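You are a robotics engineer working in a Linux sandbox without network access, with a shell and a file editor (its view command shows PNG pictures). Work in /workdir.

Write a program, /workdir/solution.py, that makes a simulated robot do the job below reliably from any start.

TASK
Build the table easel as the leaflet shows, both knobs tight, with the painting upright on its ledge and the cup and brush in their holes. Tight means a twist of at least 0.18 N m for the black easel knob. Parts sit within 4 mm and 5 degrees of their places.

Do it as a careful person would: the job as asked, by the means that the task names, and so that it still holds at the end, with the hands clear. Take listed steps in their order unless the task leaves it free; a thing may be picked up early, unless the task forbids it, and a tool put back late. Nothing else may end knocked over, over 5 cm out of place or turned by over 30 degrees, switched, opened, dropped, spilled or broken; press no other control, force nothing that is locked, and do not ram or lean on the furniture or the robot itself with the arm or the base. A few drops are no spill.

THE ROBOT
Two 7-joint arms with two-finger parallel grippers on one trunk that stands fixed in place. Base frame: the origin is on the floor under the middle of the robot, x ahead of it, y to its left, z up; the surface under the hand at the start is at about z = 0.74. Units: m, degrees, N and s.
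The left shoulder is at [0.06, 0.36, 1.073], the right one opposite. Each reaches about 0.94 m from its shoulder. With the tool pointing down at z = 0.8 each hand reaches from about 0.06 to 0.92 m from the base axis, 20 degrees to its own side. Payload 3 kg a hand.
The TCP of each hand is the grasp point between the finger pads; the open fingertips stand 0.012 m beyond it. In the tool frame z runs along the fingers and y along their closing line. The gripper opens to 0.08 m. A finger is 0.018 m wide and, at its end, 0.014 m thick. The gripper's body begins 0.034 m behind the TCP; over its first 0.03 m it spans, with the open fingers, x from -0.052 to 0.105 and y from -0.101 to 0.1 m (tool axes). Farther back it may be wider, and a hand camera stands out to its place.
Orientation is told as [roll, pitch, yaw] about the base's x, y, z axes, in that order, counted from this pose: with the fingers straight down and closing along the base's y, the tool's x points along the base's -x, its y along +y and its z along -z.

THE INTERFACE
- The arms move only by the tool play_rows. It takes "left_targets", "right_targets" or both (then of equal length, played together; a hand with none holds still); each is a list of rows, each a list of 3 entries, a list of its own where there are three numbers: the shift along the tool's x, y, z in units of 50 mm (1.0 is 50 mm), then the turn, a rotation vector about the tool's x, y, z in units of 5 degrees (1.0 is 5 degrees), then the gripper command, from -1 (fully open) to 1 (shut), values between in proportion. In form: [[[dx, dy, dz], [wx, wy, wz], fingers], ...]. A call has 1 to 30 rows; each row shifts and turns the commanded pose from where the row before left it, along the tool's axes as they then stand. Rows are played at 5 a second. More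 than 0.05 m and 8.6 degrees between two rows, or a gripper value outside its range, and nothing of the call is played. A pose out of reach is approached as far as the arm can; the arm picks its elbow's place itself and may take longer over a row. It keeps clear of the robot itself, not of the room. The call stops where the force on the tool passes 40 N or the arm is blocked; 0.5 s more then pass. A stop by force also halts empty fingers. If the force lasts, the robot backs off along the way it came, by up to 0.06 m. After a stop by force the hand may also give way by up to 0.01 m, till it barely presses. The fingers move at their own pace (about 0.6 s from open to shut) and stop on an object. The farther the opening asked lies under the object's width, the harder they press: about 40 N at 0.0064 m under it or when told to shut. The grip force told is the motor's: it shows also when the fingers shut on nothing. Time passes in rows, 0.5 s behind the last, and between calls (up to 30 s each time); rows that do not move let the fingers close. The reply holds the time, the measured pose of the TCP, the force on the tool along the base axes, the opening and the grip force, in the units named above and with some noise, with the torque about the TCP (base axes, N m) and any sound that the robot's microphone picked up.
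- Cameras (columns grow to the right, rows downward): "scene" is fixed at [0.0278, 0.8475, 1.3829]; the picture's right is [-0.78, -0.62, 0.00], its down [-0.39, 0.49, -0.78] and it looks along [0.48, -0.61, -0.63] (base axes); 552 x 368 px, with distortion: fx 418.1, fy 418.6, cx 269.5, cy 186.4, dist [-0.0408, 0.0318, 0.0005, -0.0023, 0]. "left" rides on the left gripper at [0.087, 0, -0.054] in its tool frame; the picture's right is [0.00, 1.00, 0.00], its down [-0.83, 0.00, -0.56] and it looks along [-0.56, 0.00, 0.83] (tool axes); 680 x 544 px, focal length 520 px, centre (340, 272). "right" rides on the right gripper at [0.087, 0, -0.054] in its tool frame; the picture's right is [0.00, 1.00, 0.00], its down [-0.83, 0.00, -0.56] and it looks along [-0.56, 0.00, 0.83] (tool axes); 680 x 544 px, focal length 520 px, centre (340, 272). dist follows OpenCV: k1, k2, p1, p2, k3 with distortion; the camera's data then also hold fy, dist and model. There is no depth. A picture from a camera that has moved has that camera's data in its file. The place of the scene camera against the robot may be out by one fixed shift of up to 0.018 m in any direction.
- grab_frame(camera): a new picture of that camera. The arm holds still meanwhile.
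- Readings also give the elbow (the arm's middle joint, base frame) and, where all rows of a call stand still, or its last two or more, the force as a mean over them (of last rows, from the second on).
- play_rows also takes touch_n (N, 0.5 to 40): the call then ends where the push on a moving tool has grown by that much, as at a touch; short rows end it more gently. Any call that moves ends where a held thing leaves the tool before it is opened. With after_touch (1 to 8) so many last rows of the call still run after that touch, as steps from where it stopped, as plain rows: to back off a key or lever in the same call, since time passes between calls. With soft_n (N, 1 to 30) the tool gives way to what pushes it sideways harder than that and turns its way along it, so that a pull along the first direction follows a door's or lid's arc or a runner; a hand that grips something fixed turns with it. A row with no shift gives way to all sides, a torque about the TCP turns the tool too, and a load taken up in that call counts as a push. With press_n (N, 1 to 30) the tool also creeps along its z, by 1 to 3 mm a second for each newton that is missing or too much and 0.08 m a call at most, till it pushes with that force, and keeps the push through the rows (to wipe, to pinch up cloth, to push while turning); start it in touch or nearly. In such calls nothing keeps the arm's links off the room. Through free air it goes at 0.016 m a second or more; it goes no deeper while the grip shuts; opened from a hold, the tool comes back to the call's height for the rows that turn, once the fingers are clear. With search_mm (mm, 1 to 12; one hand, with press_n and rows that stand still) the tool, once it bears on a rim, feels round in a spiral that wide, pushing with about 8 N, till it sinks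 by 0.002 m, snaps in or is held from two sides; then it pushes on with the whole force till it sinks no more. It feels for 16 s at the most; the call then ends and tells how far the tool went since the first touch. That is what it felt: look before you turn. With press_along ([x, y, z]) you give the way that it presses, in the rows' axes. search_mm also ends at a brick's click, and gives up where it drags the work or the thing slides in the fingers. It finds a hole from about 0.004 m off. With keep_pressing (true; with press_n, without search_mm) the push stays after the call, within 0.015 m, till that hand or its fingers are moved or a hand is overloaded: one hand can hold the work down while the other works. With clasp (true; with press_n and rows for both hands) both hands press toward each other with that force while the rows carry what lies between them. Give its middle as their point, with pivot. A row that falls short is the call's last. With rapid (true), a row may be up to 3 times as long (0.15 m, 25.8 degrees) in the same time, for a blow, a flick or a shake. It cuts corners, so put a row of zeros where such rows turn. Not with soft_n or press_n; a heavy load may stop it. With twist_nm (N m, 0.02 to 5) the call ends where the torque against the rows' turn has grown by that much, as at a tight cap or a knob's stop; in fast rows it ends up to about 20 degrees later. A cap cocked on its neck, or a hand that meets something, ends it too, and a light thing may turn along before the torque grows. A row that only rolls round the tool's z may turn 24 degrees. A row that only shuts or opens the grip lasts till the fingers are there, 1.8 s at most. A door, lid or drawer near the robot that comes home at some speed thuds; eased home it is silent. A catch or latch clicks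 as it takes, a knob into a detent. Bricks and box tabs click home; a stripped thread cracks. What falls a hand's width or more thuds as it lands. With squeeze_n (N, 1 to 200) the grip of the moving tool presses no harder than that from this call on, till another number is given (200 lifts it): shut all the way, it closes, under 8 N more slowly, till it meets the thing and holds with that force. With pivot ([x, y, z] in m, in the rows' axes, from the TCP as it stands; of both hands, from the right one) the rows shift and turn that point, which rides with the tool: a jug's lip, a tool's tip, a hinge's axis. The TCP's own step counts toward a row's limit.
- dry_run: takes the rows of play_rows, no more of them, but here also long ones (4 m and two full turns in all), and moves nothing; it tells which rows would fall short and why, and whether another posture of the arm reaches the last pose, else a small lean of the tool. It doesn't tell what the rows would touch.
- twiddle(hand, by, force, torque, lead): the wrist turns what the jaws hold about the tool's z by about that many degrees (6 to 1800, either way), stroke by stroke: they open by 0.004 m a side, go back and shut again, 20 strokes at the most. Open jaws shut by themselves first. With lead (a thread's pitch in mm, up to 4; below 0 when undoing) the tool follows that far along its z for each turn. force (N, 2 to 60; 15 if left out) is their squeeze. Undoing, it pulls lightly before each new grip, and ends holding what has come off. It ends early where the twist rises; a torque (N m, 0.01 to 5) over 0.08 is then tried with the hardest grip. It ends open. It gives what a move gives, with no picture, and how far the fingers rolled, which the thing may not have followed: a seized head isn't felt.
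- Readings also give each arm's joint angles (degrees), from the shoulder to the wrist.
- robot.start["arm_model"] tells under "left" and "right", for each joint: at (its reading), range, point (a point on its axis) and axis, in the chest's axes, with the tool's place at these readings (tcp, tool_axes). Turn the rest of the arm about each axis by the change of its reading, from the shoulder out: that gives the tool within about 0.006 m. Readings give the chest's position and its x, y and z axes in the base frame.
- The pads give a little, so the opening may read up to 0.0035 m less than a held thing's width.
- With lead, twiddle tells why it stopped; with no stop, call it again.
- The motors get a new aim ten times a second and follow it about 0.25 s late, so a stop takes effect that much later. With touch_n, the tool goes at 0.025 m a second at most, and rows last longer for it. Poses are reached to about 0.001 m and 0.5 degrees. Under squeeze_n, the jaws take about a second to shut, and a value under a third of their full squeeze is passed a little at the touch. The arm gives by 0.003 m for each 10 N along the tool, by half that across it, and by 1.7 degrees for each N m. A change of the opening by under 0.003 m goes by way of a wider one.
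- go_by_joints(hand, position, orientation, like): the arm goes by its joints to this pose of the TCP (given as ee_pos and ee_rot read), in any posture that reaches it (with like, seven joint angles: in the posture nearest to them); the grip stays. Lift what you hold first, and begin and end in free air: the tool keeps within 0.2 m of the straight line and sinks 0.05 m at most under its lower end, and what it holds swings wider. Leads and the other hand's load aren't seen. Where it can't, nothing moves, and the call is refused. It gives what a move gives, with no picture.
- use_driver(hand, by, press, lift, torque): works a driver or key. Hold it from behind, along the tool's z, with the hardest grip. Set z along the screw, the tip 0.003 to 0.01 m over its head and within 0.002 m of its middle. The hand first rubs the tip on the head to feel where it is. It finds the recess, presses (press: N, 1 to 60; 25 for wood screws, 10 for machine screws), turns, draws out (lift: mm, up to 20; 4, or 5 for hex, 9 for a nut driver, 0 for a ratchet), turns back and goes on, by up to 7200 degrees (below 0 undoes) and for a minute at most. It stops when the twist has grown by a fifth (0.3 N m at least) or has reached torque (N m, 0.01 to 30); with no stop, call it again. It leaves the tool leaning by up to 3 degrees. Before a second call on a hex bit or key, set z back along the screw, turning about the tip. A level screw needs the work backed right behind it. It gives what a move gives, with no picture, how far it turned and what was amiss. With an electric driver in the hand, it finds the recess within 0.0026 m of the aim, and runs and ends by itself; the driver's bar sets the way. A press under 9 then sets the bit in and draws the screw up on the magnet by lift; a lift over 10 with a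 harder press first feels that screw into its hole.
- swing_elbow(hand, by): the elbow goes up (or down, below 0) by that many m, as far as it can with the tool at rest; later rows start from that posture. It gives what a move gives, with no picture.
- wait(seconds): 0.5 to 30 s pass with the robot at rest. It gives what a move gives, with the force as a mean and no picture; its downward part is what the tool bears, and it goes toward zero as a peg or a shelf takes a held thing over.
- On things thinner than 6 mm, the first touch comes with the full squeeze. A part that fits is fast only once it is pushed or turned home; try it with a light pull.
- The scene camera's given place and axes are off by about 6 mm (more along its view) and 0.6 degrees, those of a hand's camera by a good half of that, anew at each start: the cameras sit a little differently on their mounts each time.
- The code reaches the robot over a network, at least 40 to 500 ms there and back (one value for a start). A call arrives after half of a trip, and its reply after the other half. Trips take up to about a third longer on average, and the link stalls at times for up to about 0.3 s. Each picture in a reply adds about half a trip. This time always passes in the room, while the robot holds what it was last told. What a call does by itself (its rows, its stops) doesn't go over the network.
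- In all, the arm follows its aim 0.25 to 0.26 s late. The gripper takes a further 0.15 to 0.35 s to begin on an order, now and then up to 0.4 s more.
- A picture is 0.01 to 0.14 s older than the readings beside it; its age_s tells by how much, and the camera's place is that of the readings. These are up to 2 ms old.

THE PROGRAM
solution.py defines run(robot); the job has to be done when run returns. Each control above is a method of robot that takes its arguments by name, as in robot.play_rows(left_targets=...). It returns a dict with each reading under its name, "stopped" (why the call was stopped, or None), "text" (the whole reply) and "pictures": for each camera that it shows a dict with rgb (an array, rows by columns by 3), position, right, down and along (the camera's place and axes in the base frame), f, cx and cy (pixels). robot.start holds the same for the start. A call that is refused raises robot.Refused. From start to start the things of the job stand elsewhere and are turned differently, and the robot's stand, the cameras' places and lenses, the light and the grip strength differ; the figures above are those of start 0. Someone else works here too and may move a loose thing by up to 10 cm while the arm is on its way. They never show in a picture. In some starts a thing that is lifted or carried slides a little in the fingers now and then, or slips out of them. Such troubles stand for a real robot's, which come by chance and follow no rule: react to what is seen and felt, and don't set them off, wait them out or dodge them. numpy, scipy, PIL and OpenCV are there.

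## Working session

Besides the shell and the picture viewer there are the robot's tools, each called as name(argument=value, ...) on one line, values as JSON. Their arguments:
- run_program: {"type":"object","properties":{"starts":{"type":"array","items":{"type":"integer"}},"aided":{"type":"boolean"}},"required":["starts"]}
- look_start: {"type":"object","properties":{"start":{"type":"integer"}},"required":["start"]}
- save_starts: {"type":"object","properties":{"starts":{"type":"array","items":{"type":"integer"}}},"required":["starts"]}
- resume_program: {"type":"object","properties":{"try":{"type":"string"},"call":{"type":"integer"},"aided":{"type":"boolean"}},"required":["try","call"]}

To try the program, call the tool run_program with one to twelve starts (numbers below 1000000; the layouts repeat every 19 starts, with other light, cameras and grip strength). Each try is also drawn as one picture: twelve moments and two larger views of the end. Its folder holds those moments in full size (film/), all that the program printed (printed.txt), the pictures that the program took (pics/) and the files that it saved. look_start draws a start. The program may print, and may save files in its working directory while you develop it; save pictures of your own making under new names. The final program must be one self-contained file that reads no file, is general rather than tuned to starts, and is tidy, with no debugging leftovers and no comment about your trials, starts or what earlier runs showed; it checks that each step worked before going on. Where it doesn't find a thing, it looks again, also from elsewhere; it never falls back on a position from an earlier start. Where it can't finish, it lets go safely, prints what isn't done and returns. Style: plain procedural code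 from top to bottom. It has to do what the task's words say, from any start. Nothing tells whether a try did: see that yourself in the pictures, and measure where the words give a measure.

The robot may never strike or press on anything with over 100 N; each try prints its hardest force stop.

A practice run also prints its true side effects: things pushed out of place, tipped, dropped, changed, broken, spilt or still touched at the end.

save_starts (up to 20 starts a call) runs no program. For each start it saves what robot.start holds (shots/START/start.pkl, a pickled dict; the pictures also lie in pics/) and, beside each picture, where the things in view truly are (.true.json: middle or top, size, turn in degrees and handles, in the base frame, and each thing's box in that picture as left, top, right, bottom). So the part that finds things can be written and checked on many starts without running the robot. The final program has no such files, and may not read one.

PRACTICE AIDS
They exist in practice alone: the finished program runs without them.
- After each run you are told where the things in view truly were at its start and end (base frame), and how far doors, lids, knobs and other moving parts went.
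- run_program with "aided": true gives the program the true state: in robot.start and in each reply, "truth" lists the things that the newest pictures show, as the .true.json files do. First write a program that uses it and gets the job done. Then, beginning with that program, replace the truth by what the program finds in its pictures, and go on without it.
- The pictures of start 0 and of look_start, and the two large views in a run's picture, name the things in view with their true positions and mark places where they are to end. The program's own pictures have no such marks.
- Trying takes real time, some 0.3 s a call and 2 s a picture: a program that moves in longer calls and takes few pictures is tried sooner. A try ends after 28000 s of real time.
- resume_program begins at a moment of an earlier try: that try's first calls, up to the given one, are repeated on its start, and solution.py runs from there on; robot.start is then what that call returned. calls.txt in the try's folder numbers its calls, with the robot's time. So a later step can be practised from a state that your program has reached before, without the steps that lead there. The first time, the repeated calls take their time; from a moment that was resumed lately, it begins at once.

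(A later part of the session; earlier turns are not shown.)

run_program(starts=[120,121,122,123,124,125,126,127,128,129,130,131], aided=false)

```text
start 120: the program ran to its end; ended at 2799 s after 1456 calls; force stops 0; side effects: none; picture: runs/057_start120/film.png
truly, at the start (base frame, m): easel base middle [0.495, 0.131, 0.753], turned -87.0 degrees; easel upright middle [0.441, 0.544, 0.762], turned 15.0 degrees; easel brace middle [0.505, -0.23, 0.77], turned -90.0 degrees; red ledge peg middle [0.424, -0.074, 0.753], turned 0.0 degrees; easel upright middle [0.447, 0.493, 0.762], turned 15.0 degrees; easel brace middle [0.505, -0.275, 0.77], turned -90.0 degrees; red ledge peg middle [0.424, -0.156, 0.753], turned -180.0 degrees; easel ledge middle [0.453, 0.415, 0.769], turned -173.0 degrees; easel slat middle [0.48, -0.115, 0.765], turned -90.0 degrees; easel slat middle [0.525, -0.115, 0.765], turned -90.0 degrees; easel slat middle [0.57, -0.115, 0.765], turned -90.0 degrees; easel top rail middle [0.463, 0.325, 0.758], turned 7.0 degrees; flower painting middle [0.62, -0.115, 0.821], turned -90.0 degrees; teal dipper middle [0.563, -0.383, 0.757], turned -72.0 degrees; purple brush middle [0.61, -0.26, 0.823], turned -90.0 degrees; black easel knob middle [0.369, 0.044, 0.747], turned -94.0 degrees
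truly, at the end (base frame, m): easel base middle [0.495, 0.131, 0.753], turned -87.0 degrees; easel upright middle [0.513, 0.217, 0.854], turned -88.0 degrees; easel brace middle [0.548, 0.219, 0.776], turned -87.0 degrees; easel upright middle [0.521, 0.047, 0.854], turned 91.0 degrees; easel brace middle [0.557, 0.05, 0.776], turned -87.0 degrees; red ledge peg middle [0.512, 0.229, 0.802], turned -171.0 degrees; easel ledge middle [0.505, 0.132, 0.825], turned -87.0 degrees; easel slat middle [0.517, 0.132, 0.842], turned -87.0 degrees; easel slat middle [0.517, 0.133, 0.881], turned -87.0 degrees; easel slat middle [0.517, 0.133, 0.92], turned 93.0 degrees; easel top rail middle [0.517, 0.131, 0.95], turned 94.0 degrees; flower painting middle [0.492, 0.13, 0.895], turned -87.0 degrees; teal dipper middle [0.44, 0.049, 0.773], turned 130.0 degrees; purple brush middle [0.429, 0.223, 0.823], turned -27.0 degrees; black easel knob middle [0.512, 0.219, 0.963], turned 67.0 degrees; black easel knob middle [0.521, 0.045, 0.963], turned 43.0 degrees
brush placed: the brush does not sit in its place
brush placed: the brush is not where it was
The easel is built.

start 121: the program ran to its end; ended at 5598 s after 1664 calls; force stops 0; side effects: none; picture: runs/057_start121/film.png
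truly, at the start (base frame, m): easel base middle [0.656, 0.13, 0.753], turned -84.0 degrees; easel upright middle [0.546, 0.548, 0.762], turned 11.0 degrees; easel brace middle [0.605, -0.23, 0.77], turned -90.0 degrees; red ledge peg middle [0.524, -0.074, 0.753], turned 0.0 degrees; easel upright middle [0.548, 0.496, 0.762], turned 11.0 degrees; easel brace middle [0.605, -0.275, 0.77], turned -90.0 degrees; red ledge peg middle [0.524, -0.156, 0.753], turned -180.0 degrees; easel ledge middle [0.583, 0.424, 0.769], turned 8.0 degrees; easel slat middle [0.58, -0.115, 0.765], turned -90.0 degrees; easel slat middle [0.625, -0.115, 0.765], turned -90.0 degrees; easel slat middle [0.67, -0.115, 0.765], turned -90.0 degrees; easel top rail middle [0.551, 0.328, 0.758], turned 2.0 degrees; flower painting middle [0.72, -0.115, 0.821], turned -90.0 degrees; teal dipper middle [0.869, -0.157, 0.757], turned -45.0 degrees; purple brush middle [0.71, -0.26, 0.823], turned -90.0 degrees; black easel knob middle [0.717, -0.21, 0.753], turned 165.0 degrees
truly, at the end (base frame, m): easel base middle [0.599, 0.137, 0.753], turned -84.0 degrees; easel upright middle [0.611, 0.223, 0.855], turned -83.0 degrees; easel brace middle [0.646, 0.227, 0.777], turned -83.0 degrees; easel upright middle [0.63, 0.055, 0.855], turned 97.0 degrees; easel brace middle [0.666, 0.059, 0.776], turned -84.0 degrees; red ledge peg middle [0.608, 0.269, 0.759], turned -67.0 degrees; easel ledge middle [0.608, 0.138, 0.82], turned -84.0 degrees; easel slat middle [0.621, 0.14, 0.84], turned -83.0 degrees; easel slat middle [0.621, 0.14, 0.879], turned -83.0 degrees; easel slat middle [0.621, 0.14, 0.918], turned 97.0 degrees; easel top rail middle [0.621, 0.138, 0.95], turned 97.0 degrees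; flower painting middle [0.72, -0.115, 0.821], turned -90.0 degrees; teal dipper middle [0.869, -0.157, 0.757], turned -45.0 degrees; purple brush middle [0.71, -0.26, 0.823], turned -90.0 degrees; black easel knob middle [0.717, -0.21, 0.753], turned 165.0 degrees; black easel knob middle [0.611, 0.225, 0.963], turned 116.0 degrees
peg right: the peg does not go in
slat high: the slat slipped out of the fingers
knob left: the knob has slid in the fingers
knob left: the knob does not get tight
knob left: the knob does not get tight
knob left: the knob does not get tight
knob left: the peg does not go home
knob left: the peg does not go home
knob left: the peg does not go home
knob left: the knob does not get tight
knob left: the knob does not get tight
Not done: knob left, peg left, peg right, knob right, painting placed, brush placed, cup placed

start 122: the program ran to its end; ended at 116 s after 53 calls; force stops 0; side effects: none; picture: runs/057_start122/film.png
truly, at the start (base frame, m): easel base middle [0.489, 0.207, 0.753], turned 5.0 degrees; easel upright middle [0.527, 0.648, 0.762], turned 5.0 degrees; easel brace middle [0.555, -0.13, 0.77], turned -90.0 degrees; red ledge peg middle [0.474, 0.026, 0.753], turned 0.0 degrees; easel upright middle [0.524, 0.596, 0.762], turned 5.0 degrees; easel brace middle [0.555, -0.175, 0.77], turned -90.0 degrees; red ledge peg middle [0.474, -0.056, 0.753], turned -180.0 degrees; easel ledge middle [0.448, 0.512, 0.769], turned 168.0 degrees; easel slat middle [0.53, -0.015, 0.765], turned -90.0 degrees; easel slat middle [0.575, -0.015, 0.765], turned -90.0 degrees; easel slat middle [0.62, -0.015, 0.765], turned -90.0 degrees; easel top rail middle [0.512, 0.428, 0.758], turned -3.0 degrees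; flower painting middle [0.67, -0.015, 0.821], turned -90.0 degrees; teal dipper middle [0.537, -0.262, 0.757], turned 37.0 degrees; purple brush middle [0.66, -0.16, 0.823], turned -90.0 degrees; black easel knob middle [0.418, -0.216, 0.75], turned -127.0 degrees
truly, at the end (base frame, m): easel base middle [0.489, 0.207, 0.753], turned 5.0 degrees; easel upright middle [0.527, 0.648, 0.762], turned 5.0 degrees; red ledge peg middle [0.474, 0.026, 0.753], turned 0.0 degrees; easel upright middle [0.524, 0.596, 0.762], turned 5.0 degrees; red ledge peg middle [0.474, -0.056, 0.753], turned -180.0 degrees; easel ledge middle [0.448, 0.512, 0.769], turned 168.0 degrees; easel slat middle [0.53, -0.015, 0.765], turned -90.0 degrees; easel top rail middle [0.512, 0.428, 0.758], turned -3.0 degrees; black easel knob middle [0.418, -0.216, 0.75], turned -127.0 degrees
Stopped: the right arm fell short
Not done: base, upright left, upright right, brace left, brace right, peg left, peg right, ledge placed, slat low, slat middle, slat high, rail placed, knob left, knob right, painting placed, brush placed, cup placed

start 123: the program ran to its end; ended at 2653 s after 1533 calls; force stops 0; side effects: none; picture: runs/057_start123/film.png
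truly, at the start (base frame, m): easel base middle [0.592, 0.148, 0.753], turned -94.0 degrees; easel upright middle [0.528, 0.552, 0.762], turned 15.0 degrees; easel brace middle [0.555, -0.23, 0.77], turned -90.0 degrees; red ledge peg middle [0.474, -0.074, 0.753], turned 0.0 degrees; easel upright middle [0.528, 0.5, 0.762], turned 15.0 degrees; easel brace middle [0.555, -0.275, 0.77], turned -90.0 degrees; red ledge peg middle [0.474, -0.156, 0.753], turned -180.0 degrees; easel ledge middle [0.376, 0.134, 0.757], turned -96.0 degrees; easel slat middle [0.53, -0.115, 0.765], turned -90.0 degrees; easel slat middle [0.575, -0.115, 0.765], turned -90.0 degrees; easel slat middle [0.62, -0.115, 0.765], turned -90.0 degrees; easel top rail middle [0.657, 0.384, 0.756], turned 128.0 degrees; flower painting middle [0.67, -0.115, 0.821], turned -90.0 degrees; teal dipper middle [0.346, -0.078, 0.757], turned -42.0 degrees; purple brush middle [0.66, -0.26, 0.823], turned -90.0 degrees; black easel knob middle [0.435, -0.15, 0.753], turned -120.0 degrees
truly, at the end (base frame, m): easel base middle [0.561, 0.157, 0.753], turned -94.0 degrees; easel upright middle [0.589, 0.24, 0.854], turned -96.0 degrees; easel brace middle [0.625, 0.237, 0.776], turned -93.0 degrees; red ledge peg middle [0.576, 0.059, 0.802], turned -7.0 degrees; easel upright middle [0.576, 0.07, 0.854], turned 84.0 degrees; easel brace middle [0.612, 0.067, 0.776], turned -94.0 degrees; red ledge peg middle [0.59, 0.251, 0.802], turned -171.0 degrees; easel ledge middle [0.57, 0.156, 0.825], turned -94.0 degrees; easel slat middle [0.583, 0.156, 0.842], turned -94.0 degrees; easel slat middle [0.583, 0.156, 0.92], turned 86.0 degrees; easel slat middle [0.583, 0.156, 0.881], turned -94.0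 degrees; easel top rail middle [0.583, 0.154, 0.95], turned 86.0 degrees; flower painting middle [0.558, 0.157, 0.895], turned -94.0 degrees; teal dipper middle [0.497, 0.082, 0.773], turned 90.0 degrees; purple brush middle [0.506, 0.255, 0.823], turned -42.0 degrees; black easel knob middle [0.576, 0.068, 0.963], turned -96.0 degrees
brush placed: the brush does not sit in its place
brush placed: the brush is not where it was
brush placed: the brush does not sit in its place
The easel is built.

start 124: the program ran to its end; ended at 2621 s after 1444 calls; force stops 0; side effects: none; picture: runs/057_start124/film.png
truly, at the start (base frame, m): easel base middle [0.389, 0.031, 0.753], turned -85.0 degrees; easel upright middle [0.488, 0.454, 0.762], turned 29.0 degrees; easel brace middle [0.505, -0.33, 0.77], turned -90.0 degrees; red ledge peg middle [0.424, -0.174, 0.753], turned 0.0 degrees; easel upright middle [0.498, 0.403, 0.762], turned 29.0 degrees; easel brace middle [0.505, -0.375, 0.77], turned -90.0 degrees; red ledge peg middle [0.424, -0.256, 0.753], turned -180.0 degrees; easel ledge middle [0.51, 0.326, 0.769], turned -169.0 degrees; easel slat middle [0.48, -0.215, 0.765], turned -90.0 degrees; easel slat middle [0.525, -0.215, 0.765], turned -90.0 degrees; easel slat middle [0.57, -0.215, 0.765], turned -90.0 degrees; easel top rail middle [0.612, 0.042, 0.746], turned -62.0 degrees; flower painting middle [0.62, -0.215, 0.821], turned -90.0 degrees; teal dipper middle [0.707, -0.34, 0.757], turned 94.0 degrees; purple brush middle [0.61, -0.36, 0.823], turned -90.0 degrees; black easel knob middle [0.299, -0.233, 0.747], turned 67.0 degrees
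truly, at the end (base frame, m): easel base middle [0.389, 0.031, 0.753], turned -85.0 degrees; easel upright middle [0.404, 0.118, 0.854], turned -86.0 degrees; easel brace middle [0.454, -0.048, 0.776], turned -85.0 degrees; red ledge peg middle [0.42, -0.062, 0.802], turned -175.0 degrees; easel upright middle [0.419, -0.051, 0.854], turned 93.0 degrees; easel brace middle [0.44, 0.121, 0.776], turned -85.0 degrees; red ledge peg middle [0.404, 0.129, 0.802], turned -1.0 degrees; easel ledge middle [0.399, 0.033, 0.825], turned -85.0 degrees; easel slat middle [0.411, 0.034, 0.842], turned -85.0 degrees; easel slat middle [0.411, 0.034, 0.92], turned 95.0 degrees; easel slat middle [0.411, 0.034, 0.881], turned 95.0 degrees; easel top rail middle [0.412, 0.032, 0.95], turned -85.0 degrees; flower painting middle [0.387, 0.029, 0.895], turned -85.0 degrees; teal dipper middle [0.338, -0.053, 0.773], turned 38.0 degrees; purple brush middle [0.32, 0.121, 0.823], turned -26.0 degrees; black easel knob middle [0.404, 0.12, 0.963], turned 26.0 degrees
peg left: the peg does not go in
knob right: the knob has slid in the fingers
The easel is built.

start 125: the program ran to its end; ended at 2481 s after 1295 calls; force stops 1, the hardest at 40 N; side effects: none; picture: runs/057_start125/film.png
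truly, at the start (base frame, m): easel base middle [0.49, 0.095, 0.753], turned -90.0 degrees; easel upright middle [0.473, 0.502, 0.762], turned 11.0 degrees; easel brace middle [0.514, -0.288, 0.77], turned -90.0 degrees; red ledge peg middle [0.433, -0.132, 0.753], turned 0.0 degrees; easel upright middle [0.476, 0.45, 0.762], turned 11.0 degrees; easel brace middle [0.514, -0.333, 0.77], turned -90.0 degrees; red ledge peg middle [0.433, -0.214, 0.753], turned -180.0 degrees; easel ledge middle [0.477, 0.373, 0.769], turned -177.0 degrees; easel slat middle [0.488, -0.173, 0.765], turned -90.0 degrees; easel slat middle [0.533, -0.173, 0.765], turned -90.0 degrees; easel slat middle [0.578, -0.173, 0.765], turned -90.0 degrees; easel top rail middle [0.482, 0.283, 0.758], turned 3.0 degrees; flower painting middle [0.628, -0.173, 0.821], turned -90.0 degrees; teal dipper middle [0.579, -0.417, 0.757], turned -9.0 degrees; purple brush middle [0.619, -0.318, 0.823], turned -90.0 degrees; black easel knob middle [0.331, -0.031, 0.747], turned -160.0 degrees
truly, at the end (base frame, m): easel base middle [0.491, 0.095, 0.753], turned -90.0 degrees; easel upright middle [0.513, 0.179, 0.854], turned -91.0 degrees; easel brace middle [0.549, 0.179, 0.776], turned -90.0 degrees; easel upright middle [0.513, 0.009, 0.854], turned 88.0 degrees; red ledge peg middle [0.513, 0.19, 0.802], turned -170.0 degrees; easel ledge middle [0.5, 0.095, 0.825], turned -90.0 degrees; easel slat middle [0.513, 0.095, 0.842], turned -90.0 degrees; easel slat middle [0.512, 0.095, 0.92], turned 90.0 degrees; easel slat middle [0.513, 0.095, 0.881], turned 90.0 degrees; flower painting middle [0.488, 0.094, 0.895], turned -90.0 degrees; teal dipper middle [0.433, 0.014, 0.773], turned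 -129.0 degrees; purple brush middle [0.429, 0.19, 0.823], turned -15.0 degrees; black easel knob middle [0.512, 0.007, 0.963], turned -138.0 degrees
knob right: the knob is not where it was
The easel is built.

start 126: the program ran to its end; ended at 2298 s after 1341 calls; force stops 0; side effects: none; picture: runs/057_start126/film.png
truly, at the start (base frame, m): easel base middle [0.538, 0.189, 0.753], turned -97.0 degrees; easel upright middle [0.497, 0.608, 0.762], turned 8.0 degrees; easel brace middle [0.505, -0.18, 0.77], turned -90.0 degrees; red ledge peg middle [0.424, -0.024, 0.753], turned 0.0 degrees; easel upright middle [0.501, 0.556, 0.762], turned 8.0 degrees; easel brace middle [0.505, -0.225, 0.77], turned -90.0 degrees; red ledge peg middle [0.424, -0.106, 0.753], turned -180.0 degrees; easel ledge middle [0.476, 0.426, 0.769], turned 34.0 degrees; easel slat middle [0.48, -0.065, 0.765], turned -90.0 degrees; easel slat middle [0.525, -0.065, 0.765], turned -90.0 degrees; easel slat middle [0.57, -0.065, 0.765], turned -90.0 degrees; easel top rail middle [0.367, 0.177, 0.746], turned -112.0 degrees; flower painting middle [0.62, -0.065, 0.821], turned -90.0 degrees; teal dipper middle [0.798, -0.076, 0.757], turned -31.0 degrees; purple brush middle [0.61, -0.21, 0.823], turned -90.0 degrees; black easel knob middle [0.383, -0.223, 0.753], turned 39.0 degrees
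truly, at the end (base frame, m): easel base middle [0.511, 0.197, 0.753], turned -97.0 degrees; easel upright middle [0.522, 0.11, 0.855], turned 82.0 degrees; easel upright middle [0.543, 0.278, 0.854], turned -97.0 degrees; easel brace middle [0.579, 0.273, 0.776], turned -98.0 degrees; red ledge peg middle [0.544, 0.289, 0.802], turned -174.0 degrees; easel ledge middle [0.52, 0.196, 0.825], turned -97.0 degrees; easel slat middle [0.532, 0.194, 0.842], turned -97.0 degrees; easel slat middle [0.532, 0.194, 0.881], turned 83.0 degrees; easel slat middle [0.532, 0.194, 0.92], turned 83.0 degrees; easel top rail middle [0.533, 0.194, 0.95], turned -96.0 degrees; flower painting middle [0.508, 0.199, 0.895], turned -97.0 degrees; teal dipper middle [0.442, 0.125, 0.773], turned -98.0 degrees; purple brush middle [0.462, 0.299, 0.823], turned -128.0 degrees; black easel knob middle [0.543, 0.28, 0.963], turned 60.0 degrees; black easel knob middle [0.522, 0.109, 0.963], turned -70.0 degrees
The easel is built.

start 127: the program ran to its end; ended at 2608 s after 1405 calls; force stops 0; side effects: none; picture: runs/057_start127/film.png
truly, at the start (base frame, m): easel base middle [0.639, 0.198, 0.753], turned 173.0 degrees; easel upright middle [0.618, 0.603, 0.762], turned 3.0 degrees; easel brace middle [0.605, -0.18, 0.77], turned -90.0 degrees; red ledge peg middle [0.524, -0.024, 0.753], turned 0.0 degrees; easel upright middle [0.616, 0.551, 0.762], turned 3.0 degrees; easel brace middle [0.605, -0.225, 0.77], turned -90.0 degrees; red ledge peg middle [0.524, -0.106, 0.753], turned -180.0 degrees; easel ledge middle [0.576, 0.465, 0.769], turned -179.0 degrees; easel slat middle [0.58, -0.065, 0.765], turned -90.0 degrees; easel slat middle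 [0.625, -0.065, 0.765], turned -90.0 degrees; easel slat middle [0.67, -0.065, 0.765], turned -90.0 degrees; easel top rail middle [0.606, 0.383, 0.758], turned -2.0 degrees; flower painting middle [0.72, -0.065, 0.821], turned -90.0 degrees; teal dipper middle [0.509, -0.328, 0.757], turned 111.0 degrees; purple brush middle [0.71, -0.21, 0.823], turned -90.0 degrees; black easel knob middle [0.448, 0.306, 0.747], turned 56.0 degrees
truly, at the end (base frame, m): easel base middle [0.6, 0.212, 0.753], turned 172.0 degrees; easel upright middle [0.681, 0.178, 0.854], turned 171.0 degrees; easel brace middle [0.677, 0.143, 0.776], turned 172.0 degrees; easel upright middle [0.514, 0.202, 0.854], turned -9.0 degrees; easel brace middle [0.508, 0.167, 0.776], turned 172.0 degrees; red ledge peg middle [0.692, 0.176, 0.802], turned -103.0 degrees; easel ledge middle [0.6, 0.202, 0.825], turned 172.0 degrees; easel slat middle [0.598, 0.19, 0.842], turned 172.0 degrees; easel slat middle [0.598, 0.19, 0.881], turned -8.0 degrees; easel slat middle [0.598, 0.19, 0.92], turned 172.0 degrees; easel top rail middle [0.597, 0.189, 0.95], turned -8.0 degrees; flower painting middle [0.602, 0.214, 0.895], turned 172.0 degrees; teal dipper middle [0.529, 0.281, 0.773], turned 29.0 degrees; purple brush middle [0.703, 0.26, 0.823], turned 140.0 degrees; black easel knob middle [0.512, 0.202, 0.963], turned -42.0 degrees; black easel knob middle [0.683, 0.178, 0.963], turned 179.0 degrees
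brace right: the brace does not sit in its place
slat low: the slat does not go in
The easel is built.

start 128: the program ran to its end; ended at 2729 s after 1552 calls; force stops 0; side effects: none; picture: runs/057_start128/film.png
truly, at the start (base frame, m): easel base middle [0.63, 0.163, 0.753], turned 2.0 degrees; easel upright middle [0.608, 0.555, 0.762], turned 14.0 degrees; easel brace middle [0.605, -0.23, 0.77], turned -90.0 degrees; red ledge peg middle [0.524, -0.074, 0.753], turned 0.0 degrees; easel upright middle [0.614, 0.503, 0.762], turned 14.0 degrees; easel brace middle [0.605, -0.275, 0.77], turned -90.0 degrees; red ledge peg middle [0.524, -0.156, 0.753], turned -180.0 degrees; easel ledge middle [0.619, 0.426, 0.769], turned -174.0 degrees; easel slat middle [0.58, -0.115, 0.765], turned -90.0 degrees; easel slat middle [0.625, -0.115, 0.765], turned -90.0 degrees; easel slat middle [0.67, -0.115, 0.765], turned -90.0 degrees; easel top rail middle [0.628, 0.336, 0.758], turned 6.0 degrees; flower painting middle [0.72, -0.115, 0.821], turned -90.0 degrees; teal dipper middle [0.459, -0.202, 0.763], turned 103.0 degrees; purple brush middle [0.71, -0.26, 0.823], turned -90.0 degrees; black easel knob middle [0.419, 0.128, 0.747], turned -46.0 degrees
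truly, at the end (base frame, m): easel base middle [0.63, 0.163, 0.753], turned 2.0 degrees; easel upright middle [0.713, 0.189, 0.854], turned -179.0 degrees; easel brace middle [0.542, 0.217, 0.776], turned 3.0 degrees; red ledge peg middle [0.724, 0.19, 0.802], turned -89.0 degrees; easel upright middle [0.544, 0.181, 0.854], turned 1.0 degrees; easel brace middle [0.712, 0.224, 0.776], turned 2.0 degrees; red ledge peg middle [0.533, 0.181, 0.802], turned -76.0 degrees; easel ledge middle [0.629, 0.173, 0.825], turned 3.0 degrees; easel slat middle [0.628, 0.185, 0.842], turned 3.0 degrees; easel slat middle [0.628, 0.185, 0.92], turned -177.0 degrees; easel slat middle [0.628, 0.185, 0.881], turned -177.0 degrees; easel top rail middle [0.63, 0.186, 0.95], turned 3.0 degrees; flower painting middle [0.631, 0.16, 0.895], turned 2.0 degrees; teal dipper middle [0.712, 0.109, 0.773], turned 41.0 degrees; black easel knob middle [0.542, 0.181, 0.963], turned -1.0 degrees; black easel knob middle [0.715, 0.189, 0.963], turned 34.0 degrees
cup placed: the cup does not go in
The easel is built.

start 129: the program ran to its end; ended at 1285 s after 568 calls; force stops 0; side effects: none; picture: runs/057_start129/film.png
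truly, at the start (base frame, m): easel base middle [0.642, 0.14, 0.753], turned -104.0 degrees; easel upright middle [0.578, 0.552, 0.762], turned 10.0 degrees; easel brace middle [0.605, -0.23, 0.77], turned -90.0 degrees; red ledge peg middle [0.524, -0.074, 0.753], turned 0.0 degrees; easel upright middle [0.578, 0.5, 0.762], turned 10.0 degrees; easel brace middle [0.605, -0.275, 0.77], turned -90.0 degrees; red ledge peg middle [0.524, -0.156, 0.753], turned -180.0 degrees; easel ledge middle [0.532, 0.417, 0.769], turned -13.0 degrees; easel slat middle [0.58, -0.115, 0.765], turned -90.0 degrees; easel slat middle [0.625, -0.115, 0.765], turned -90.0 degrees; easel slat middle [0.67, -0.115, 0.765], turned -90.0 degrees; easel top rail middle [0.575, 0.332, 0.758], turned 0.0 degrees; flower painting middle [0.72, -0.115, 0.821], turned -90.0 degrees; teal dipper middle [0.454, -0.085, 0.763], turned -123.0 degrees; purple brush middle [0.71, -0.26, 0.823], turned -90.0 degrees; black easel knob middle [0.592, -0.357, 0.747], turned -114.0 degrees
truly, at the end (base frame, m): easel base middle [0.671, 0.149, 0.753], turned -104.0 degrees; easel brace middle [0.605, -0.23, 0.77], turned -90.0 degrees; red ledge peg middle [0.524, -0.074, 0.753], turned 0.0 degrees; easel upright middle [0.712, 0.226, 0.854], turned -104.0 degrees; easel brace middle [0.502, -0.368, 0.745], turned -38.0 degrees; red ledge peg middle [0.524, -0.156, 0.753], turned -180.0 degrees; easel ledge middle [0.532, 0.417, 0.769], turned -13.0 degrees; easel slat middle [0.58, -0.115, 0.765], turned -90.0 degrees; easel slat middle [0.625, -0.115, 0.765], turned -90.0 degrees; easel slat middle [0.67, -0.115, 0.765], turned -90.0 degrees; easel top rail middle [0.575, 0.332, 0.758],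 turned 0.0 degrees; teal dipper middle [0.454, -0.085, 0.763], turned -123.0 degrees; purple brush middle [0.71, -0.26, 0.823], turned -90.0 degrees; black easel knob middle [0.592, -0.357, 0.747], turned -114.0 degrees; black easel knob middle [0.782, -0.351, 0.747], turned -37.0 degrees
base: the base is not where it was
brace left: no grip suits the brace
brace left: no grip suits the brace
brace left: no grip suits the brace
brace left: no grip suits the brace
brace left: no grip suits the brace
brace left: no grip suits the brace
brace left: no grip suits the brace
brace left: no grip suits the brace
brace left: no grip suits the brace
Not done: brace left, brace right, peg left, peg right, ledge placed, slat low, slat middle, slat high, rail placed, knob left, knob right, painting placed, brush placed, cup placed

start 130: the program ran to its end; ended at 2341 s after 1328 calls; force stops 0; side effects: none; picture: runs/057_start130/film.png
truly, at the start (base frame, m): easel base middle [0.535, 0.18, 0.753], turned 2.0 degrees; easel upright middle [0.468, 0.595, 0.762], turned 21.0 degrees; easel brace middle [0.516, -0.182, 0.77], turned -85.0 degrees; red ledge peg middle [0.422, -0.034, 0.753], turned 5.0 degrees; easel upright middle [0.479, 0.544, 0.762], turned 21.0 degrees; easel brace middle [0.52, -0.227, 0.77], turned -85.0 degrees; red ledge peg middle [0.429, -0.115, 0.753], turned -175.0 degrees; easel ledge middle [0.494, 0.468, 0.769], turned -167.0 degrees; easel slat middle [0.481, -0.07, 0.765], turned -85.0 degrees; easel slat middle [0.526, -0.066, 0.765], turned -85.0 degrees; easel slat middle [0.571, -0.062, 0.765], turned -85.0 degrees; easel top rail middle [0.514, 0.38, 0.758], turned 13.0 degrees; flower painting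 middle [0.62, -0.058, 0.821], turned -85.0 degrees; teal dipper middle [0.618, -0.153, 0.763], turned 10.0 degrees; purple brush middle [0.623, -0.203, 0.823], turned -85.0 degrees; black easel knob middle [0.391, -0.151, 0.753], turned 109.0 degrees
truly, at the end (base frame, m): easel base middle [0.535, 0.181, 0.753], turned 3.0 degrees; easel upright middle [0.618, 0.207, 0.854], turned -179.0 degrees; easel brace middle [0.617, 0.242, 0.776], turned 3.0 degrees; easel upright middle [0.449, 0.199, 0.854], turned 1.0 degrees; easel brace middle [0.447, 0.234, 0.776], turned 3.0 degrees; red ledge peg middle [0.63, 0.207, 0.802], turned 92.0 degrees; easel ledge middle [0.534, 0.19, 0.825], turned 3.0 degrees; easel slat middle [0.533, 0.203, 0.842], turned 3.0 degrees; easel slat middle [0.533, 0.203, 0.881], turned -177.0 degrees; easel slat middle [0.533, 0.203, 0.92], turned 3.0 degrees; easel top rail middle [0.535, 0.204, 0.95], turned 3.0 degrees; flower painting middle [0.535, 0.177, 0.895], turned 3.0 degrees; teal dipper middle [0.618, 0.127, 0.773], turned -48.0 degrees; purple brush middle [0.442, 0.115, 0.823], turned -20.0 degrees; black easel knob middle [0.62, 0.207, 0.963], turned 82.0 degrees; black easel knob middle [0.447, 0.199, 0.963], turned -96.0 degrees
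upright right: the upright slipped out of the fingers
upright left: the upright slipped out of the fingers
The easel is built.

start 131: the program ran to its end; ended at 3183 s after 1480 calls; force stops 1, the hardest at 40 N; side effects: none; picture: runs/057_start131/film.png
truly, at the start (base frame, m): easel base middle [0.531, 0.146, 0.753], turned -18.0 degrees; easel upright middle [0.512, 0.554, 0.762], turned 7.0 degrees; easel brace middle [0.555, -0.23, 0.77], turned -90.0 degrees; red ledge peg middle [0.474, -0.074, 0.753], turned 0.0 degrees; easel upright middle [0.51, 0.502, 0.762], turned 7.0 degrees; easel brace middle [0.555, -0.275, 0.77], turned -90.0 degrees; red ledge peg middle [0.474, -0.156, 0.753], turned -180.0 degrees; easel ledge middle [0.504, 0.425, 0.769], turned 178.0 degrees; easel slat middle [0.53, -0.115, 0.765], turned -90.0 degrees; easel slat middle [0.575, -0.115, 0.765], turned -90.0 degrees; easel slat middle [0.62, -0.115, 0.765], turned -90.0 degrees; easel top rail middle [0.427, 0.341, 0.758], turned 6.0 degrees; flower painting middle [0.67, -0.115, 0.821], turned -90.0 degrees; teal dipper middle [0.46, -0.256, 0.763], turned 178.0 degrees; purple brush middle [0.66, -0.26, 0.823], turned -90.0 degrees; black easel knob middle [0.402, -0.109, 0.753], turned 73.0 degrees
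truly, at the end (base frame, m): easel base middle [0.53, 0.147, 0.753], turned -18.0 degrees; easel upright middle [0.618, 0.142, 0.855], turned 161.0 degrees; easel brace middle [0.468, 0.227, 0.776], turned -18.0 degrees; easel upright middle [0.457, 0.193, 0.854], turned -20.0 degrees; easel brace middle [0.629, 0.175, 0.776], turned -18.0 degrees; red ledge peg middle [0.628, 0.138, 0.802], turned -109.0 degrees; easel ledge middle [0.533, 0.156, 0.825], turned -18.0 degrees; easel slat middle [0.537, 0.167, 0.842], turned -18.0 degrees; easel slat middle [0.537, 0.167, 0.92], turned -18.0 degrees; easel slat middle [0.537, 0.167, 0.881], turned 162.0 degrees; easel top rail middle [0.538, 0.168, 0.95], turned 162.0 degrees; flower painting middle [0.529, 0.144, 0.895], turned -18.0 degrees; teal dipper middle [0.589, 0.066, 0.773], turned 85.0 degrees; purple brush middle [0.422, 0.117, 0.823], turned 57.0 degrees; black easel knob middle [0.455, 0.194, 0.963], turned -80.0 degrees; black easel knob middle [0.619, 0.141, 0.963], turned -19.0 degrees
knob left: the knob does not catch on its stud
The easel is built.
```

```bash
cd /workdir; cp solution.py solution_057.py; tail -8 runs/057_start122/calls.txt | cut -c1-400; sed -n '/^def survey/,/^def take(/p' solution.py | head -5; grep -n "fell short" -B14 -A6 solution.py; sed -n '/^def go(/,/^def /p;/^def park(/,/^def /p;/^def travel(/,/^def /p;/^def overview(/,/^def /p;/^def start_up(/,/^def /p' solution.py; ls -la --time-style=full-iso runs/057_start*/film.png | awk '{print $7,$9}'
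```

```text
46 95.9 s play_rows
47 97.1 s play_rows
48 98.2 s play_rows
49 99.5 s swing_elbow
50 100.2 s dry_run
51 108.0 s play_rows
52 110.1 s play_rows
53 116.0 s go_by_joints
def survey_point(hand, spots, told_by, known, rates, enough, most):
    """Takes pictures from the most telling of the spots, until the doubt about what rates measure is small enough."""
    mate = arm_bodies(other(hand))
    spots = [(cost, spot, told_by(blank_view(hand, spot, opening(hand), mate))) for cost, spot in spots]
    doubt = lambda told: np.sqrt(np.einsum("ij,jk,ik->i", rates, np.linalg.inv(told), rates).max())
780-        rows.append([(step[:3, 3] / 0.05).tolist(), (np.degrees(turn_between(np.eye(4), step)) / 5).tolist(), state["grip"][hand]])
781-    return rows
782-
783-
784-def play(hand, poses, **options):
785-    """Plays a list of poses; returns why the arm stopped early, or None."""
786-    for first in range(0, len(poses), 30):
787-        part = poses[first:first + 30]
788-        reply = call("play_rows", **{hand + "_targets": rows_to(hand, part)}, **options)
789-        if reply["stopped"]:
790-            state["aim"][hand] = aim_after_stop(hand, [state["aim"][hand]] + part, reply["stopped"])
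791-            return reply["stopped"]
792-        if "out of reach" in reply["text"] and (gap(tool(hand), part[-1])[0] > 0.005 or gap(tool(hand), part[-1])[1] > 2):
793-            state["aim"][hand] = tool(hand)
794:            raise RuntimeError(f"the {hand} arm fell short")
795-        state["aim"][hand] = part[-1]
796-    return None
797-
798-
799-def aim_after_stop(hand, poses, reason):
800-    if "on the row's line" not in reason:
def go(hand, end, tries=3):
    """Goes to a pose by a clear way that the arm can follow; tells whether there was one."""
    distance, angle = gap(tool(hand), state["aim"][hand])
    if distance > 5 * MM or angle > 2:
        state["aim"][hand] = tool(hand)
    raise_elbow(hand)
    for way in itertools.islice(routes(hand, end), tries):
        if in_reach(hand, way):
            if play(hand, way) or np.linalg.norm(state["read"][hand + "_wrist_force"]) > 12:
                raise RuntimeError(f"the {hand} hand was stopped on its way")
            return True
    return False


def reach(hand, end):
def travel(hand, end):
    if not reach(hand, end):
        raise RuntimeError(f"there is no clear way for the {hand} hand")


def waiting_place(hand):
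def park(hand):
    """Takes a hand out of the other's way, and its arm back to the posture that the plans count on."""
    spot = waiting_place(hand)
    if gap(spot, state["aim"][hand])[0] > 0.01 and not go(hand, spot, 17):
        raise RuntimeError(f"there is no clear way back for the {hand} hand")
    posture = postures(hand, spot[None])[0][0]
    if np.abs(joints(hand) - posture).max() > 15:
        call("go_by_joints", hand=hand, position=spot[:3, 3].tolist(), orientation=[0.0, 0.0, 0.0], like=posture.tolist())
        state["aim"][hand] = spot


def settle(hand, goal, within, points=np.zeros((1, 3))):
def start_up(robot):
    state.update(robot=robot, read=dict(robot.start), mount={hand: np.eye(4) for hand in HANDS}, grip={hand: -1.0 for hand in HANDS})
    state.update(poses={}, held={}, bite={}, missing=set(), tried={}, tight=set(), placing=None, wedged=False)
    state.update(margin=4 * MM, table=0.74, lens=robot.start["pictures"], mishaps=(RuntimeError, ValueError, LookupError, robot.Refused))
    state["aim"] = {hand: tool(hand) for hand in HANDS}
    state["bracket"] = {hand: inverse(tool(hand)) @ given_pose(robot.start["pictures"][hand]) for hand in HANDS}

    chest = frame(robot.start["chest position"], np.array(robot.start["chest axes"]).T)
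    state["arm"] = {}
    for hand in HANDS:
        model = robot.start["arm_model"][hand]
        axes = Rotation.from_matrix(np.array(model["tool_axes"]).T).as_matrix()
        state["arm"][hand] = {"at": np.array(model["at"]), "range": np.array(model["range"]), "point": apply(chest, model["point"]),
                              "axis": unit(np.array(model["axis"]) @ chest[:3, :3].T), "tool": chest @ frame(model["tcp"], axes)}
    state["home"] = {hand: postures(hand, parked(hand)[None])[0][0] for hand in HANDS}


# ---------------------------------------------------------------- finding things

def rest(colours, rotation=None, level=0.5, turns=2, body=None, loose=(0.5, 0.5), support=6, tries=1):
def overview():
    """Pictures of the whole table from above."""
    views = []
    for half, spots in SURVEY.items():
        hand = free_hand(half)
        side = 1 if hand == "left" else -1
        park(other(hand))
        for x, y in spots:
            if go(hand, eye_pose(hand, np.array([x, y, state["table"]]), 0.58, yaw_of((x - 0.06, y - side * 0.36)) - side * 160, 0)):
                views.append(look(hand))
    return views


def views_round(point):
00:00:00.000000000 runs/057_start120/film.png
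00:00:00.000000000 runs/057_start121/film.png
00:00:00.000000000 runs/057_start122/film.png
00:00:00.000000000 runs/057_start123/film.png
00:00:00.000000000 runs/057_start124/film.png
00:00:00.000000000 runs/057_start125/film.png
00:00:00.000000000 runs/057_start126/film.png
00:00:00.000000000 runs/057_start127/film.png
00:00:00.000000000 runs/057_start128/film.png
00:00:00.000000000 runs/057_start129/film.png
00:00:00.000000000 runs/057_start130/film.png
00:00:00.000000000 runs/057_start131/film.png
```

View /workdir/runs/057_start129/film.png

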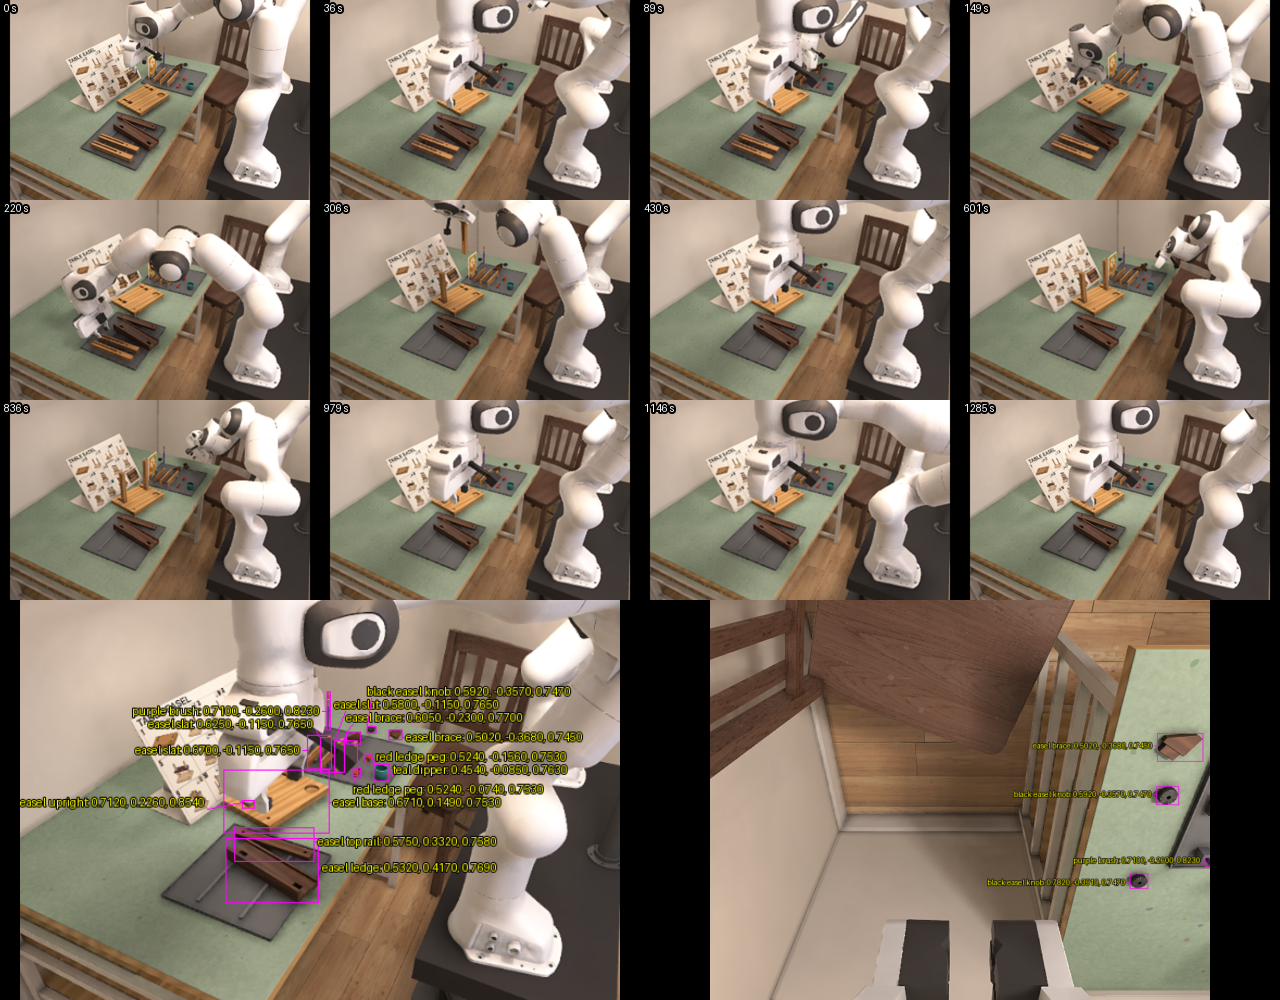

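View /workdir/runs/057_start122/film.png

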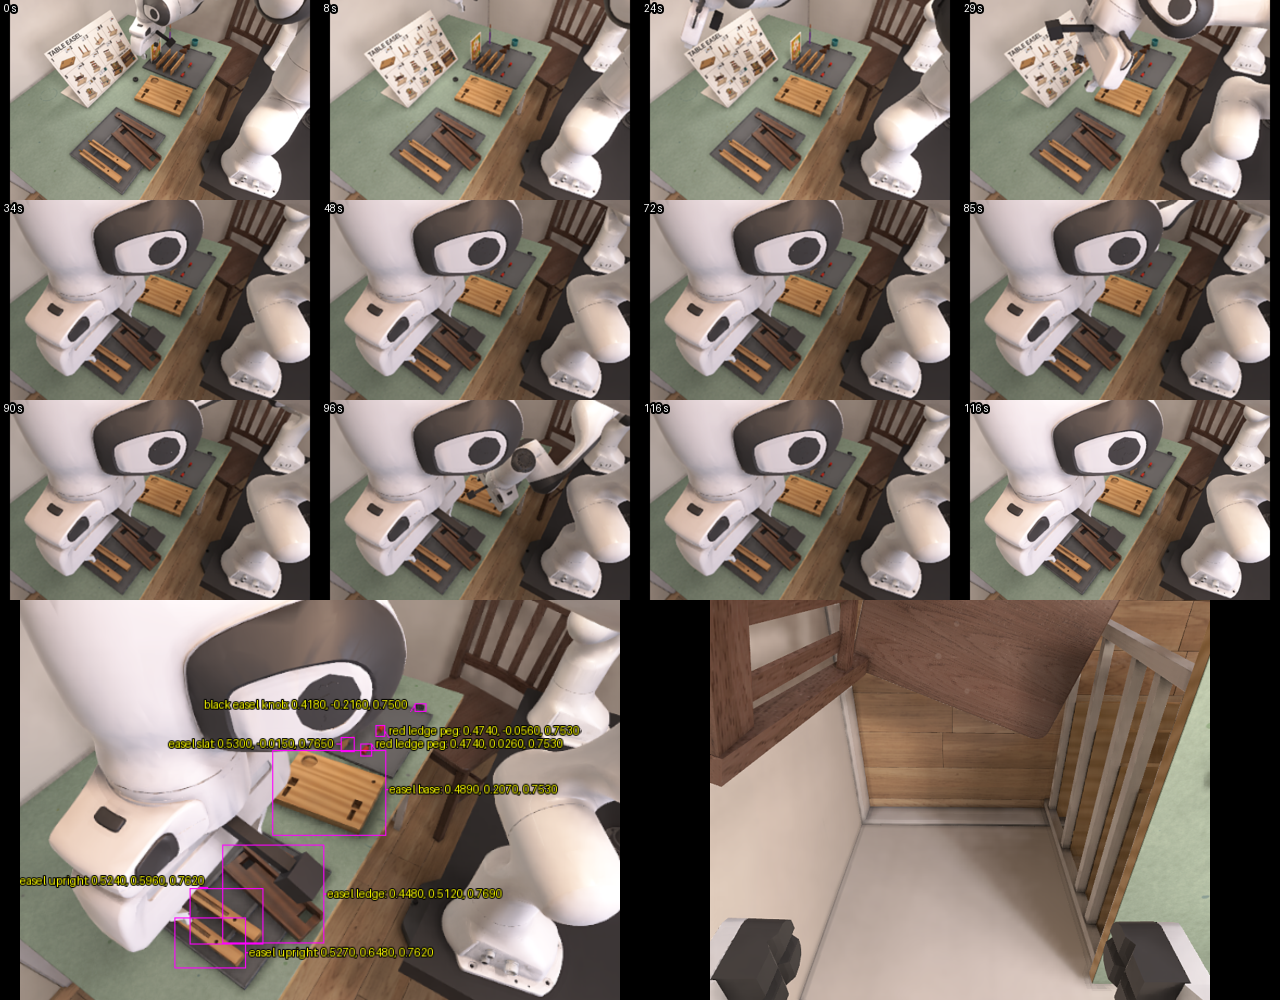

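```bash
cd /workdir; sed -n '/^def plan(/,/^def /p;/^def best_push(/,/^def /p;/^def push_base(/,/^def /p;/^def draw_out(/,/^def /p;/^def end_stations(/,/^def /p;/^def crowded(/,/^def /p;/^def look_over_easel(/,/^def /p;/^def reach(/,/^def /p;/^def in_reach(/,/^def /p' solution.py; grep -n "^def " solution.py | sed -n '75,200p' | cut -d' ' -f2 | cut -d'(' -f1 | tr '\n' ' '; ls dev; ls runs/057_start129 runs/057_start129/pics | head -20; nproc
```

```text
def in_reach(hand, poses):
    some = poses[::-len(poses) // 30][::-1]
    reply = state["robot"].dry_run(**{hand + "_targets": rows_to(hand, some)})
    return "fall short" not in reply["text"]


def raise_elbow(hand):
def reach(hand, end):
    """Goes to a pose, if need be by way of the hand's parking place and with the other hand out of the way; tells whether it could."""
    if go(hand, end, 8):
        return True
    if other(hand) not in state["held"]:
        park(other(hand))
    if go(hand, end, 4):
        return True
    park(hand)
    return go(hand, end, 17)


def travel(hand, end):
def end_stations(goal, choices, base=None, parts=None):
    """The stations at a part's place, as things stand or with the base at another pose among other parts."""
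    if base is None:
        base, parts = state["poses"]["base"], parts_now([name for name, _ in state["held"].values()])
    place = PLACES[goal]
    return stations(kind_of(goal), base @ place["pose"], choices, bodies_of(parts), -base[:3, :3] @ place["way"], [0.012, 0.007],
                    place["entry"] - place["hover"] @ place["way"], place["drop"])


def peg_stations(seat, parts):
def plan(names, goal):
    """Chooses which of the parts to take, with which hand and grip, and whether to set it down on the way.
    A slat that lies flat is taken by its edges and has no station at its place, since it goes to the other hand first.

    Gives the cost, the part, the hand, the grip, the stations at both ends, and the spot to set it down or None.
    """
    kind, choices = kind_of(goal), usable_grips(kind_of(goal))
    ends = end_stations(goal, choices)
    end_costs = costs_of(ends) + [grip["cost"] if kind != "knob" or grip["tool"][2, 2] < -0.99 else np.inf for grip in choices]
    if kind == "slat":
        end_costs = np.minimum(end_costs, [7 - 40 * abs(grip["tool"][0, 3]) if grip["sink"] else np.inf for grip in choices])
    starts = {name: start_stations(name, choices) for name in names}
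    if not any(np.isfinite(costs_of(found)).any() for found in starts.values()):
        starts = {name: cramped_stations(name, choices) for name in names}
    options = []
    for name in names:
        total = costs_of(starts[name]) + end_costs
        side, k = np.unravel_index(total.argmin(), total.shape)
        options.append((total.min(), name, HANDS[side], choices[k], starts[name][HANDS[side]][k], ends[HANDS[side]][k], None))
    name = min(names, key=lambda name: costs_of(starts[name]).min())
    lying, to_go = levelled(state["poses"][name]), costs_to_go(kind, choices, end_costs)
    hope = lambda attitude: hope_of(ease_in(kind, choices, attitude), costs_of(starts[name]), to_go)
    steady = any(likeness(name, attitude, lying) > 0.99 for attitude in attitudes_of(kind))
    rounds = [(lying, 5, 0)] if steady and hope(lying) < 12 else []
    for attitude, breadth, fair in rounds + [(attitude, 16, 9) for attitude in sorted(attitudes_of(kind), key=hope)]:
        if min(option[0] for option in options) > max(fair, hope(attitude) + 3 * (fair > 0)):
            options += relays(name, attitude, choices, starts[name], to_go, breadth)
    for name in names:
        if not np.isfinite(min(option[0] for option in options)):
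            options += rescues(name)
    return min(options, key=lambda option: option[0])


def drawn_back(poses, by):
def crowded(name):
    """Whether the growing easel would make a part much harder to reach than it is now."""
    kind = kind_of(name)
    choices, easel = usable_grips(kind), built_before(kind, state["poses"]["base"])
    left = [part for part in parts_now([name]) if part[0] not in dict(easel)]
    later = costs_of(start_stations(name, choices, parts=left + easel)).min()
    return later > 2.4 and later > costs_of(start_stations(name, choices)).min() + 1


def awkwardness(base):
def best_push():
    """The push that makes the most room round the base for the least effort, or None if none is needed."""
    base, tall = state["poses"]["base"], bodies_of(parts_now(easel_names()))
    behind = apply(base, np.array([(x, 130, 130) for x in (-150, 150)]) * MM)
    effort = lambda push: 20 * max(0, np.linalg.norm(push[2]) - 0.045) + 0.7 * len(push[3])
    least, best = awkwardness(base) - 1.2, None
    options = pushes() if least > 0 else []
    for push in sorted(options, key=lambda push: effort(push) - 30 * distances(tall, behind + push[2], 0.1).sum())[:25]:
        cost = effort(push) + (awkwardness(shifted(base, push[2])) if effort(push) < least else 0)
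        if cost < least:
            least, best = cost - 0.3, push
    return best


# ---------------------------------------------------------------- measuring close up

SURVEY = {"left": [(0.42, 0.20), (0.70, 0.22), (0.68, 0.55), (0.42, 0.58)], "right": [(0.42, -0.05), (0.70, -0.05), (0.70, -0.36), (0.42, -0.38)]}
FIXTURES = ["base", "small_tray", "long_tray", "leaflet"]
FOUND = {kind: {"leaflet": 0.3, "base": 0.25}.get(kind, 0.4) for kind in RESTS}


def easel_names():
def look_over_easel():
    middle = apply(state["poses"]["base"], SHAPES["base"]["middle"])
    anchor(views_round(middle), middle)


def refit(name, views, spread):
def draw_out(name):
    """Draws a part that no grip reaches into the open, if there is a way."""
    _, hand, at, shift = best_drag(name)
    if hand:
        park(other(hand))
        set_grip(hand, 0)
        travel(hand, shifted(at, 0.03 * Z))
        settle(hand, shifted(at, 0.03 * Z), MM)
        nudge(hand, -0.024 * Z, 0.004, touch_n=4) or feel(hand, -0.012 * Z, 3)
        state["missing"].add(name)
        state["poses"][name] = shifted(state["poses"][name], shift)
        press(hand, [shifted(state["aim"][hand], shift * max(0, row - 4) / 25) for row in range(30)], -Z, 4, soft_n=10)
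        nudge(hand, 0.04 * Z, 0.008)


def push_base(hand, start, shift):
def push_base(hand, start, shift):
    """Slides the base with two open fingers, starting anew where it sticks, and looks where it has got to."""
    way = unit(shift)
    park(other(hand))
    set_grip(hand, 0.08)
    travel(hand, shifted(start, 0.04 * Z - 0.008 * way))
    settle(hand, shifted(start, 0.04 * Z - 0.008 * way), MM)
    landed = nudge(hand, -0.04 * Z, 0.004, touch_n=5)
    if not landed:
        for _ in range(4):
            stuck = move(hand, shifted(start, shift + 0.002 * Z), 0.004, touch_n=22)
            if not stuck:
                break
        shift = way * max(0, way @ (tool(hand) - start)[:3, 3])
        state["poses"].update({name: shifted(state["poses"][name], shift) for name in easel_names()})
        nudge(hand, -0.006 * way, 0.003)
    nudge(hand, 0.05 * Z, 0.01)
    expect("base", not landed)
    look_over_easel()


def nearest_spin(name, pose, now):
joints posed spin_and_lean line rows_to play aim_after_stop move routes in_reach raise_elbow go reach travel waiting_place park settle feel press nudge spun set_grip look eye_pose start_up rest to_cells outline_mask table_top inland guesses pivot_of refined free_cells credit flower_share search evenly aspects course_of clues read_off evidence likely_spots breed search_fallen grips both_ways low_grips bar_grips usable_grips tilt_cost lowest_of room_cost spins_of stations attitudes_of levelled set_level ground_heights resting_spots end_stations peg_stations grip_now costs_of ease_in costs_to_go hope_of relays start_stations cramped_stations likeness rescues plan_aside plan drawn_back meetings free_run press_points drags best_drag small_things built_before crowded awkwardness pushes best_push easel_names parts_named shown information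 viewpoints watchful_look survey_point corner_rates look_at expect free_hand overview views_round find lead_points easel_views anchor look_over_easel refit fit_load measure_load measure_knob note_grip holds pick release put_down set_aside hand_over draw_out push_base nearest_spin guide_moves spans gate_of leading_way mouths_of hold_at bring __pycache__
a.png
all_dump.py
b.png
brief.sh
build.py
c.png
cal0.pkl
d.png
dbg.py
dims.py
e1.py
e2.py
e3.py
e4.py
e5.py
ed.py
env.py
ev.py
found0.pkl
found1.pkl
found10.pkl
found11.pkl
found12.pkl
found13.pkl
found14.pkl
found15.pkl
found16.pkl
found17.pkl
found18.pkl
found2.pkl
found3.pkl
found4.pkl
found5.pkl
found6.pkl
found7.pkl
found8.pkl
found9.pkl
kn.py
l0.png
l1.png
l2.png
lay.py
lib0.py
m0.png
m12.png
m18.png
m6.png
mont.py
o1.txt
o2.txt
r.sh
show.sh
t_a.py
t_arm.py
t_bias.py
t_cal.py
t_cal2.py
t_col.py
t_d2.py
t_d3.py
t_depth.py
t_dim.py
t_elb.py
t_elb2.py
t_err.py
t_f2.py
t_fall.py
t_find.py
t_held.py
t_hist.py
t_home.py
t_ik.py
t_k.py
t_l.py
t_la.py
t_lay.py
t_lev.py
t_map.py
t_ml.py
t_p2.py
t_par.py
t_peg.py
t_pg.py
t_plan.py
t_pp.py
t_q.py
t_r29.py
t_rl.py
t_s.py
t_slip.py
t_sv.py
t_tr.py
t_v.py
t_w.py
t_w2.py
t_way.py
t_x.py
t_z2.py
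tab.py
tile.py
tj.py
truth.txt
tv.py
tz.py
x_a.py
x_b.py
x_k.py
x_q.py
x_r.py
x_res.py
x_s.py
x_survey.py
x_t.py
x_u.py
x_v.py
runs/057_start129:
calls.txt
film
film.png
pics
printed.txt
solution.py

runs/057_start129/pics:
000_left.json
000_left.png
000_right.json
000_right.png
000_scene.json
000_scene.png
009_left.json
009_left.png
012_left.json
012_left.png
016_left.json
2
```

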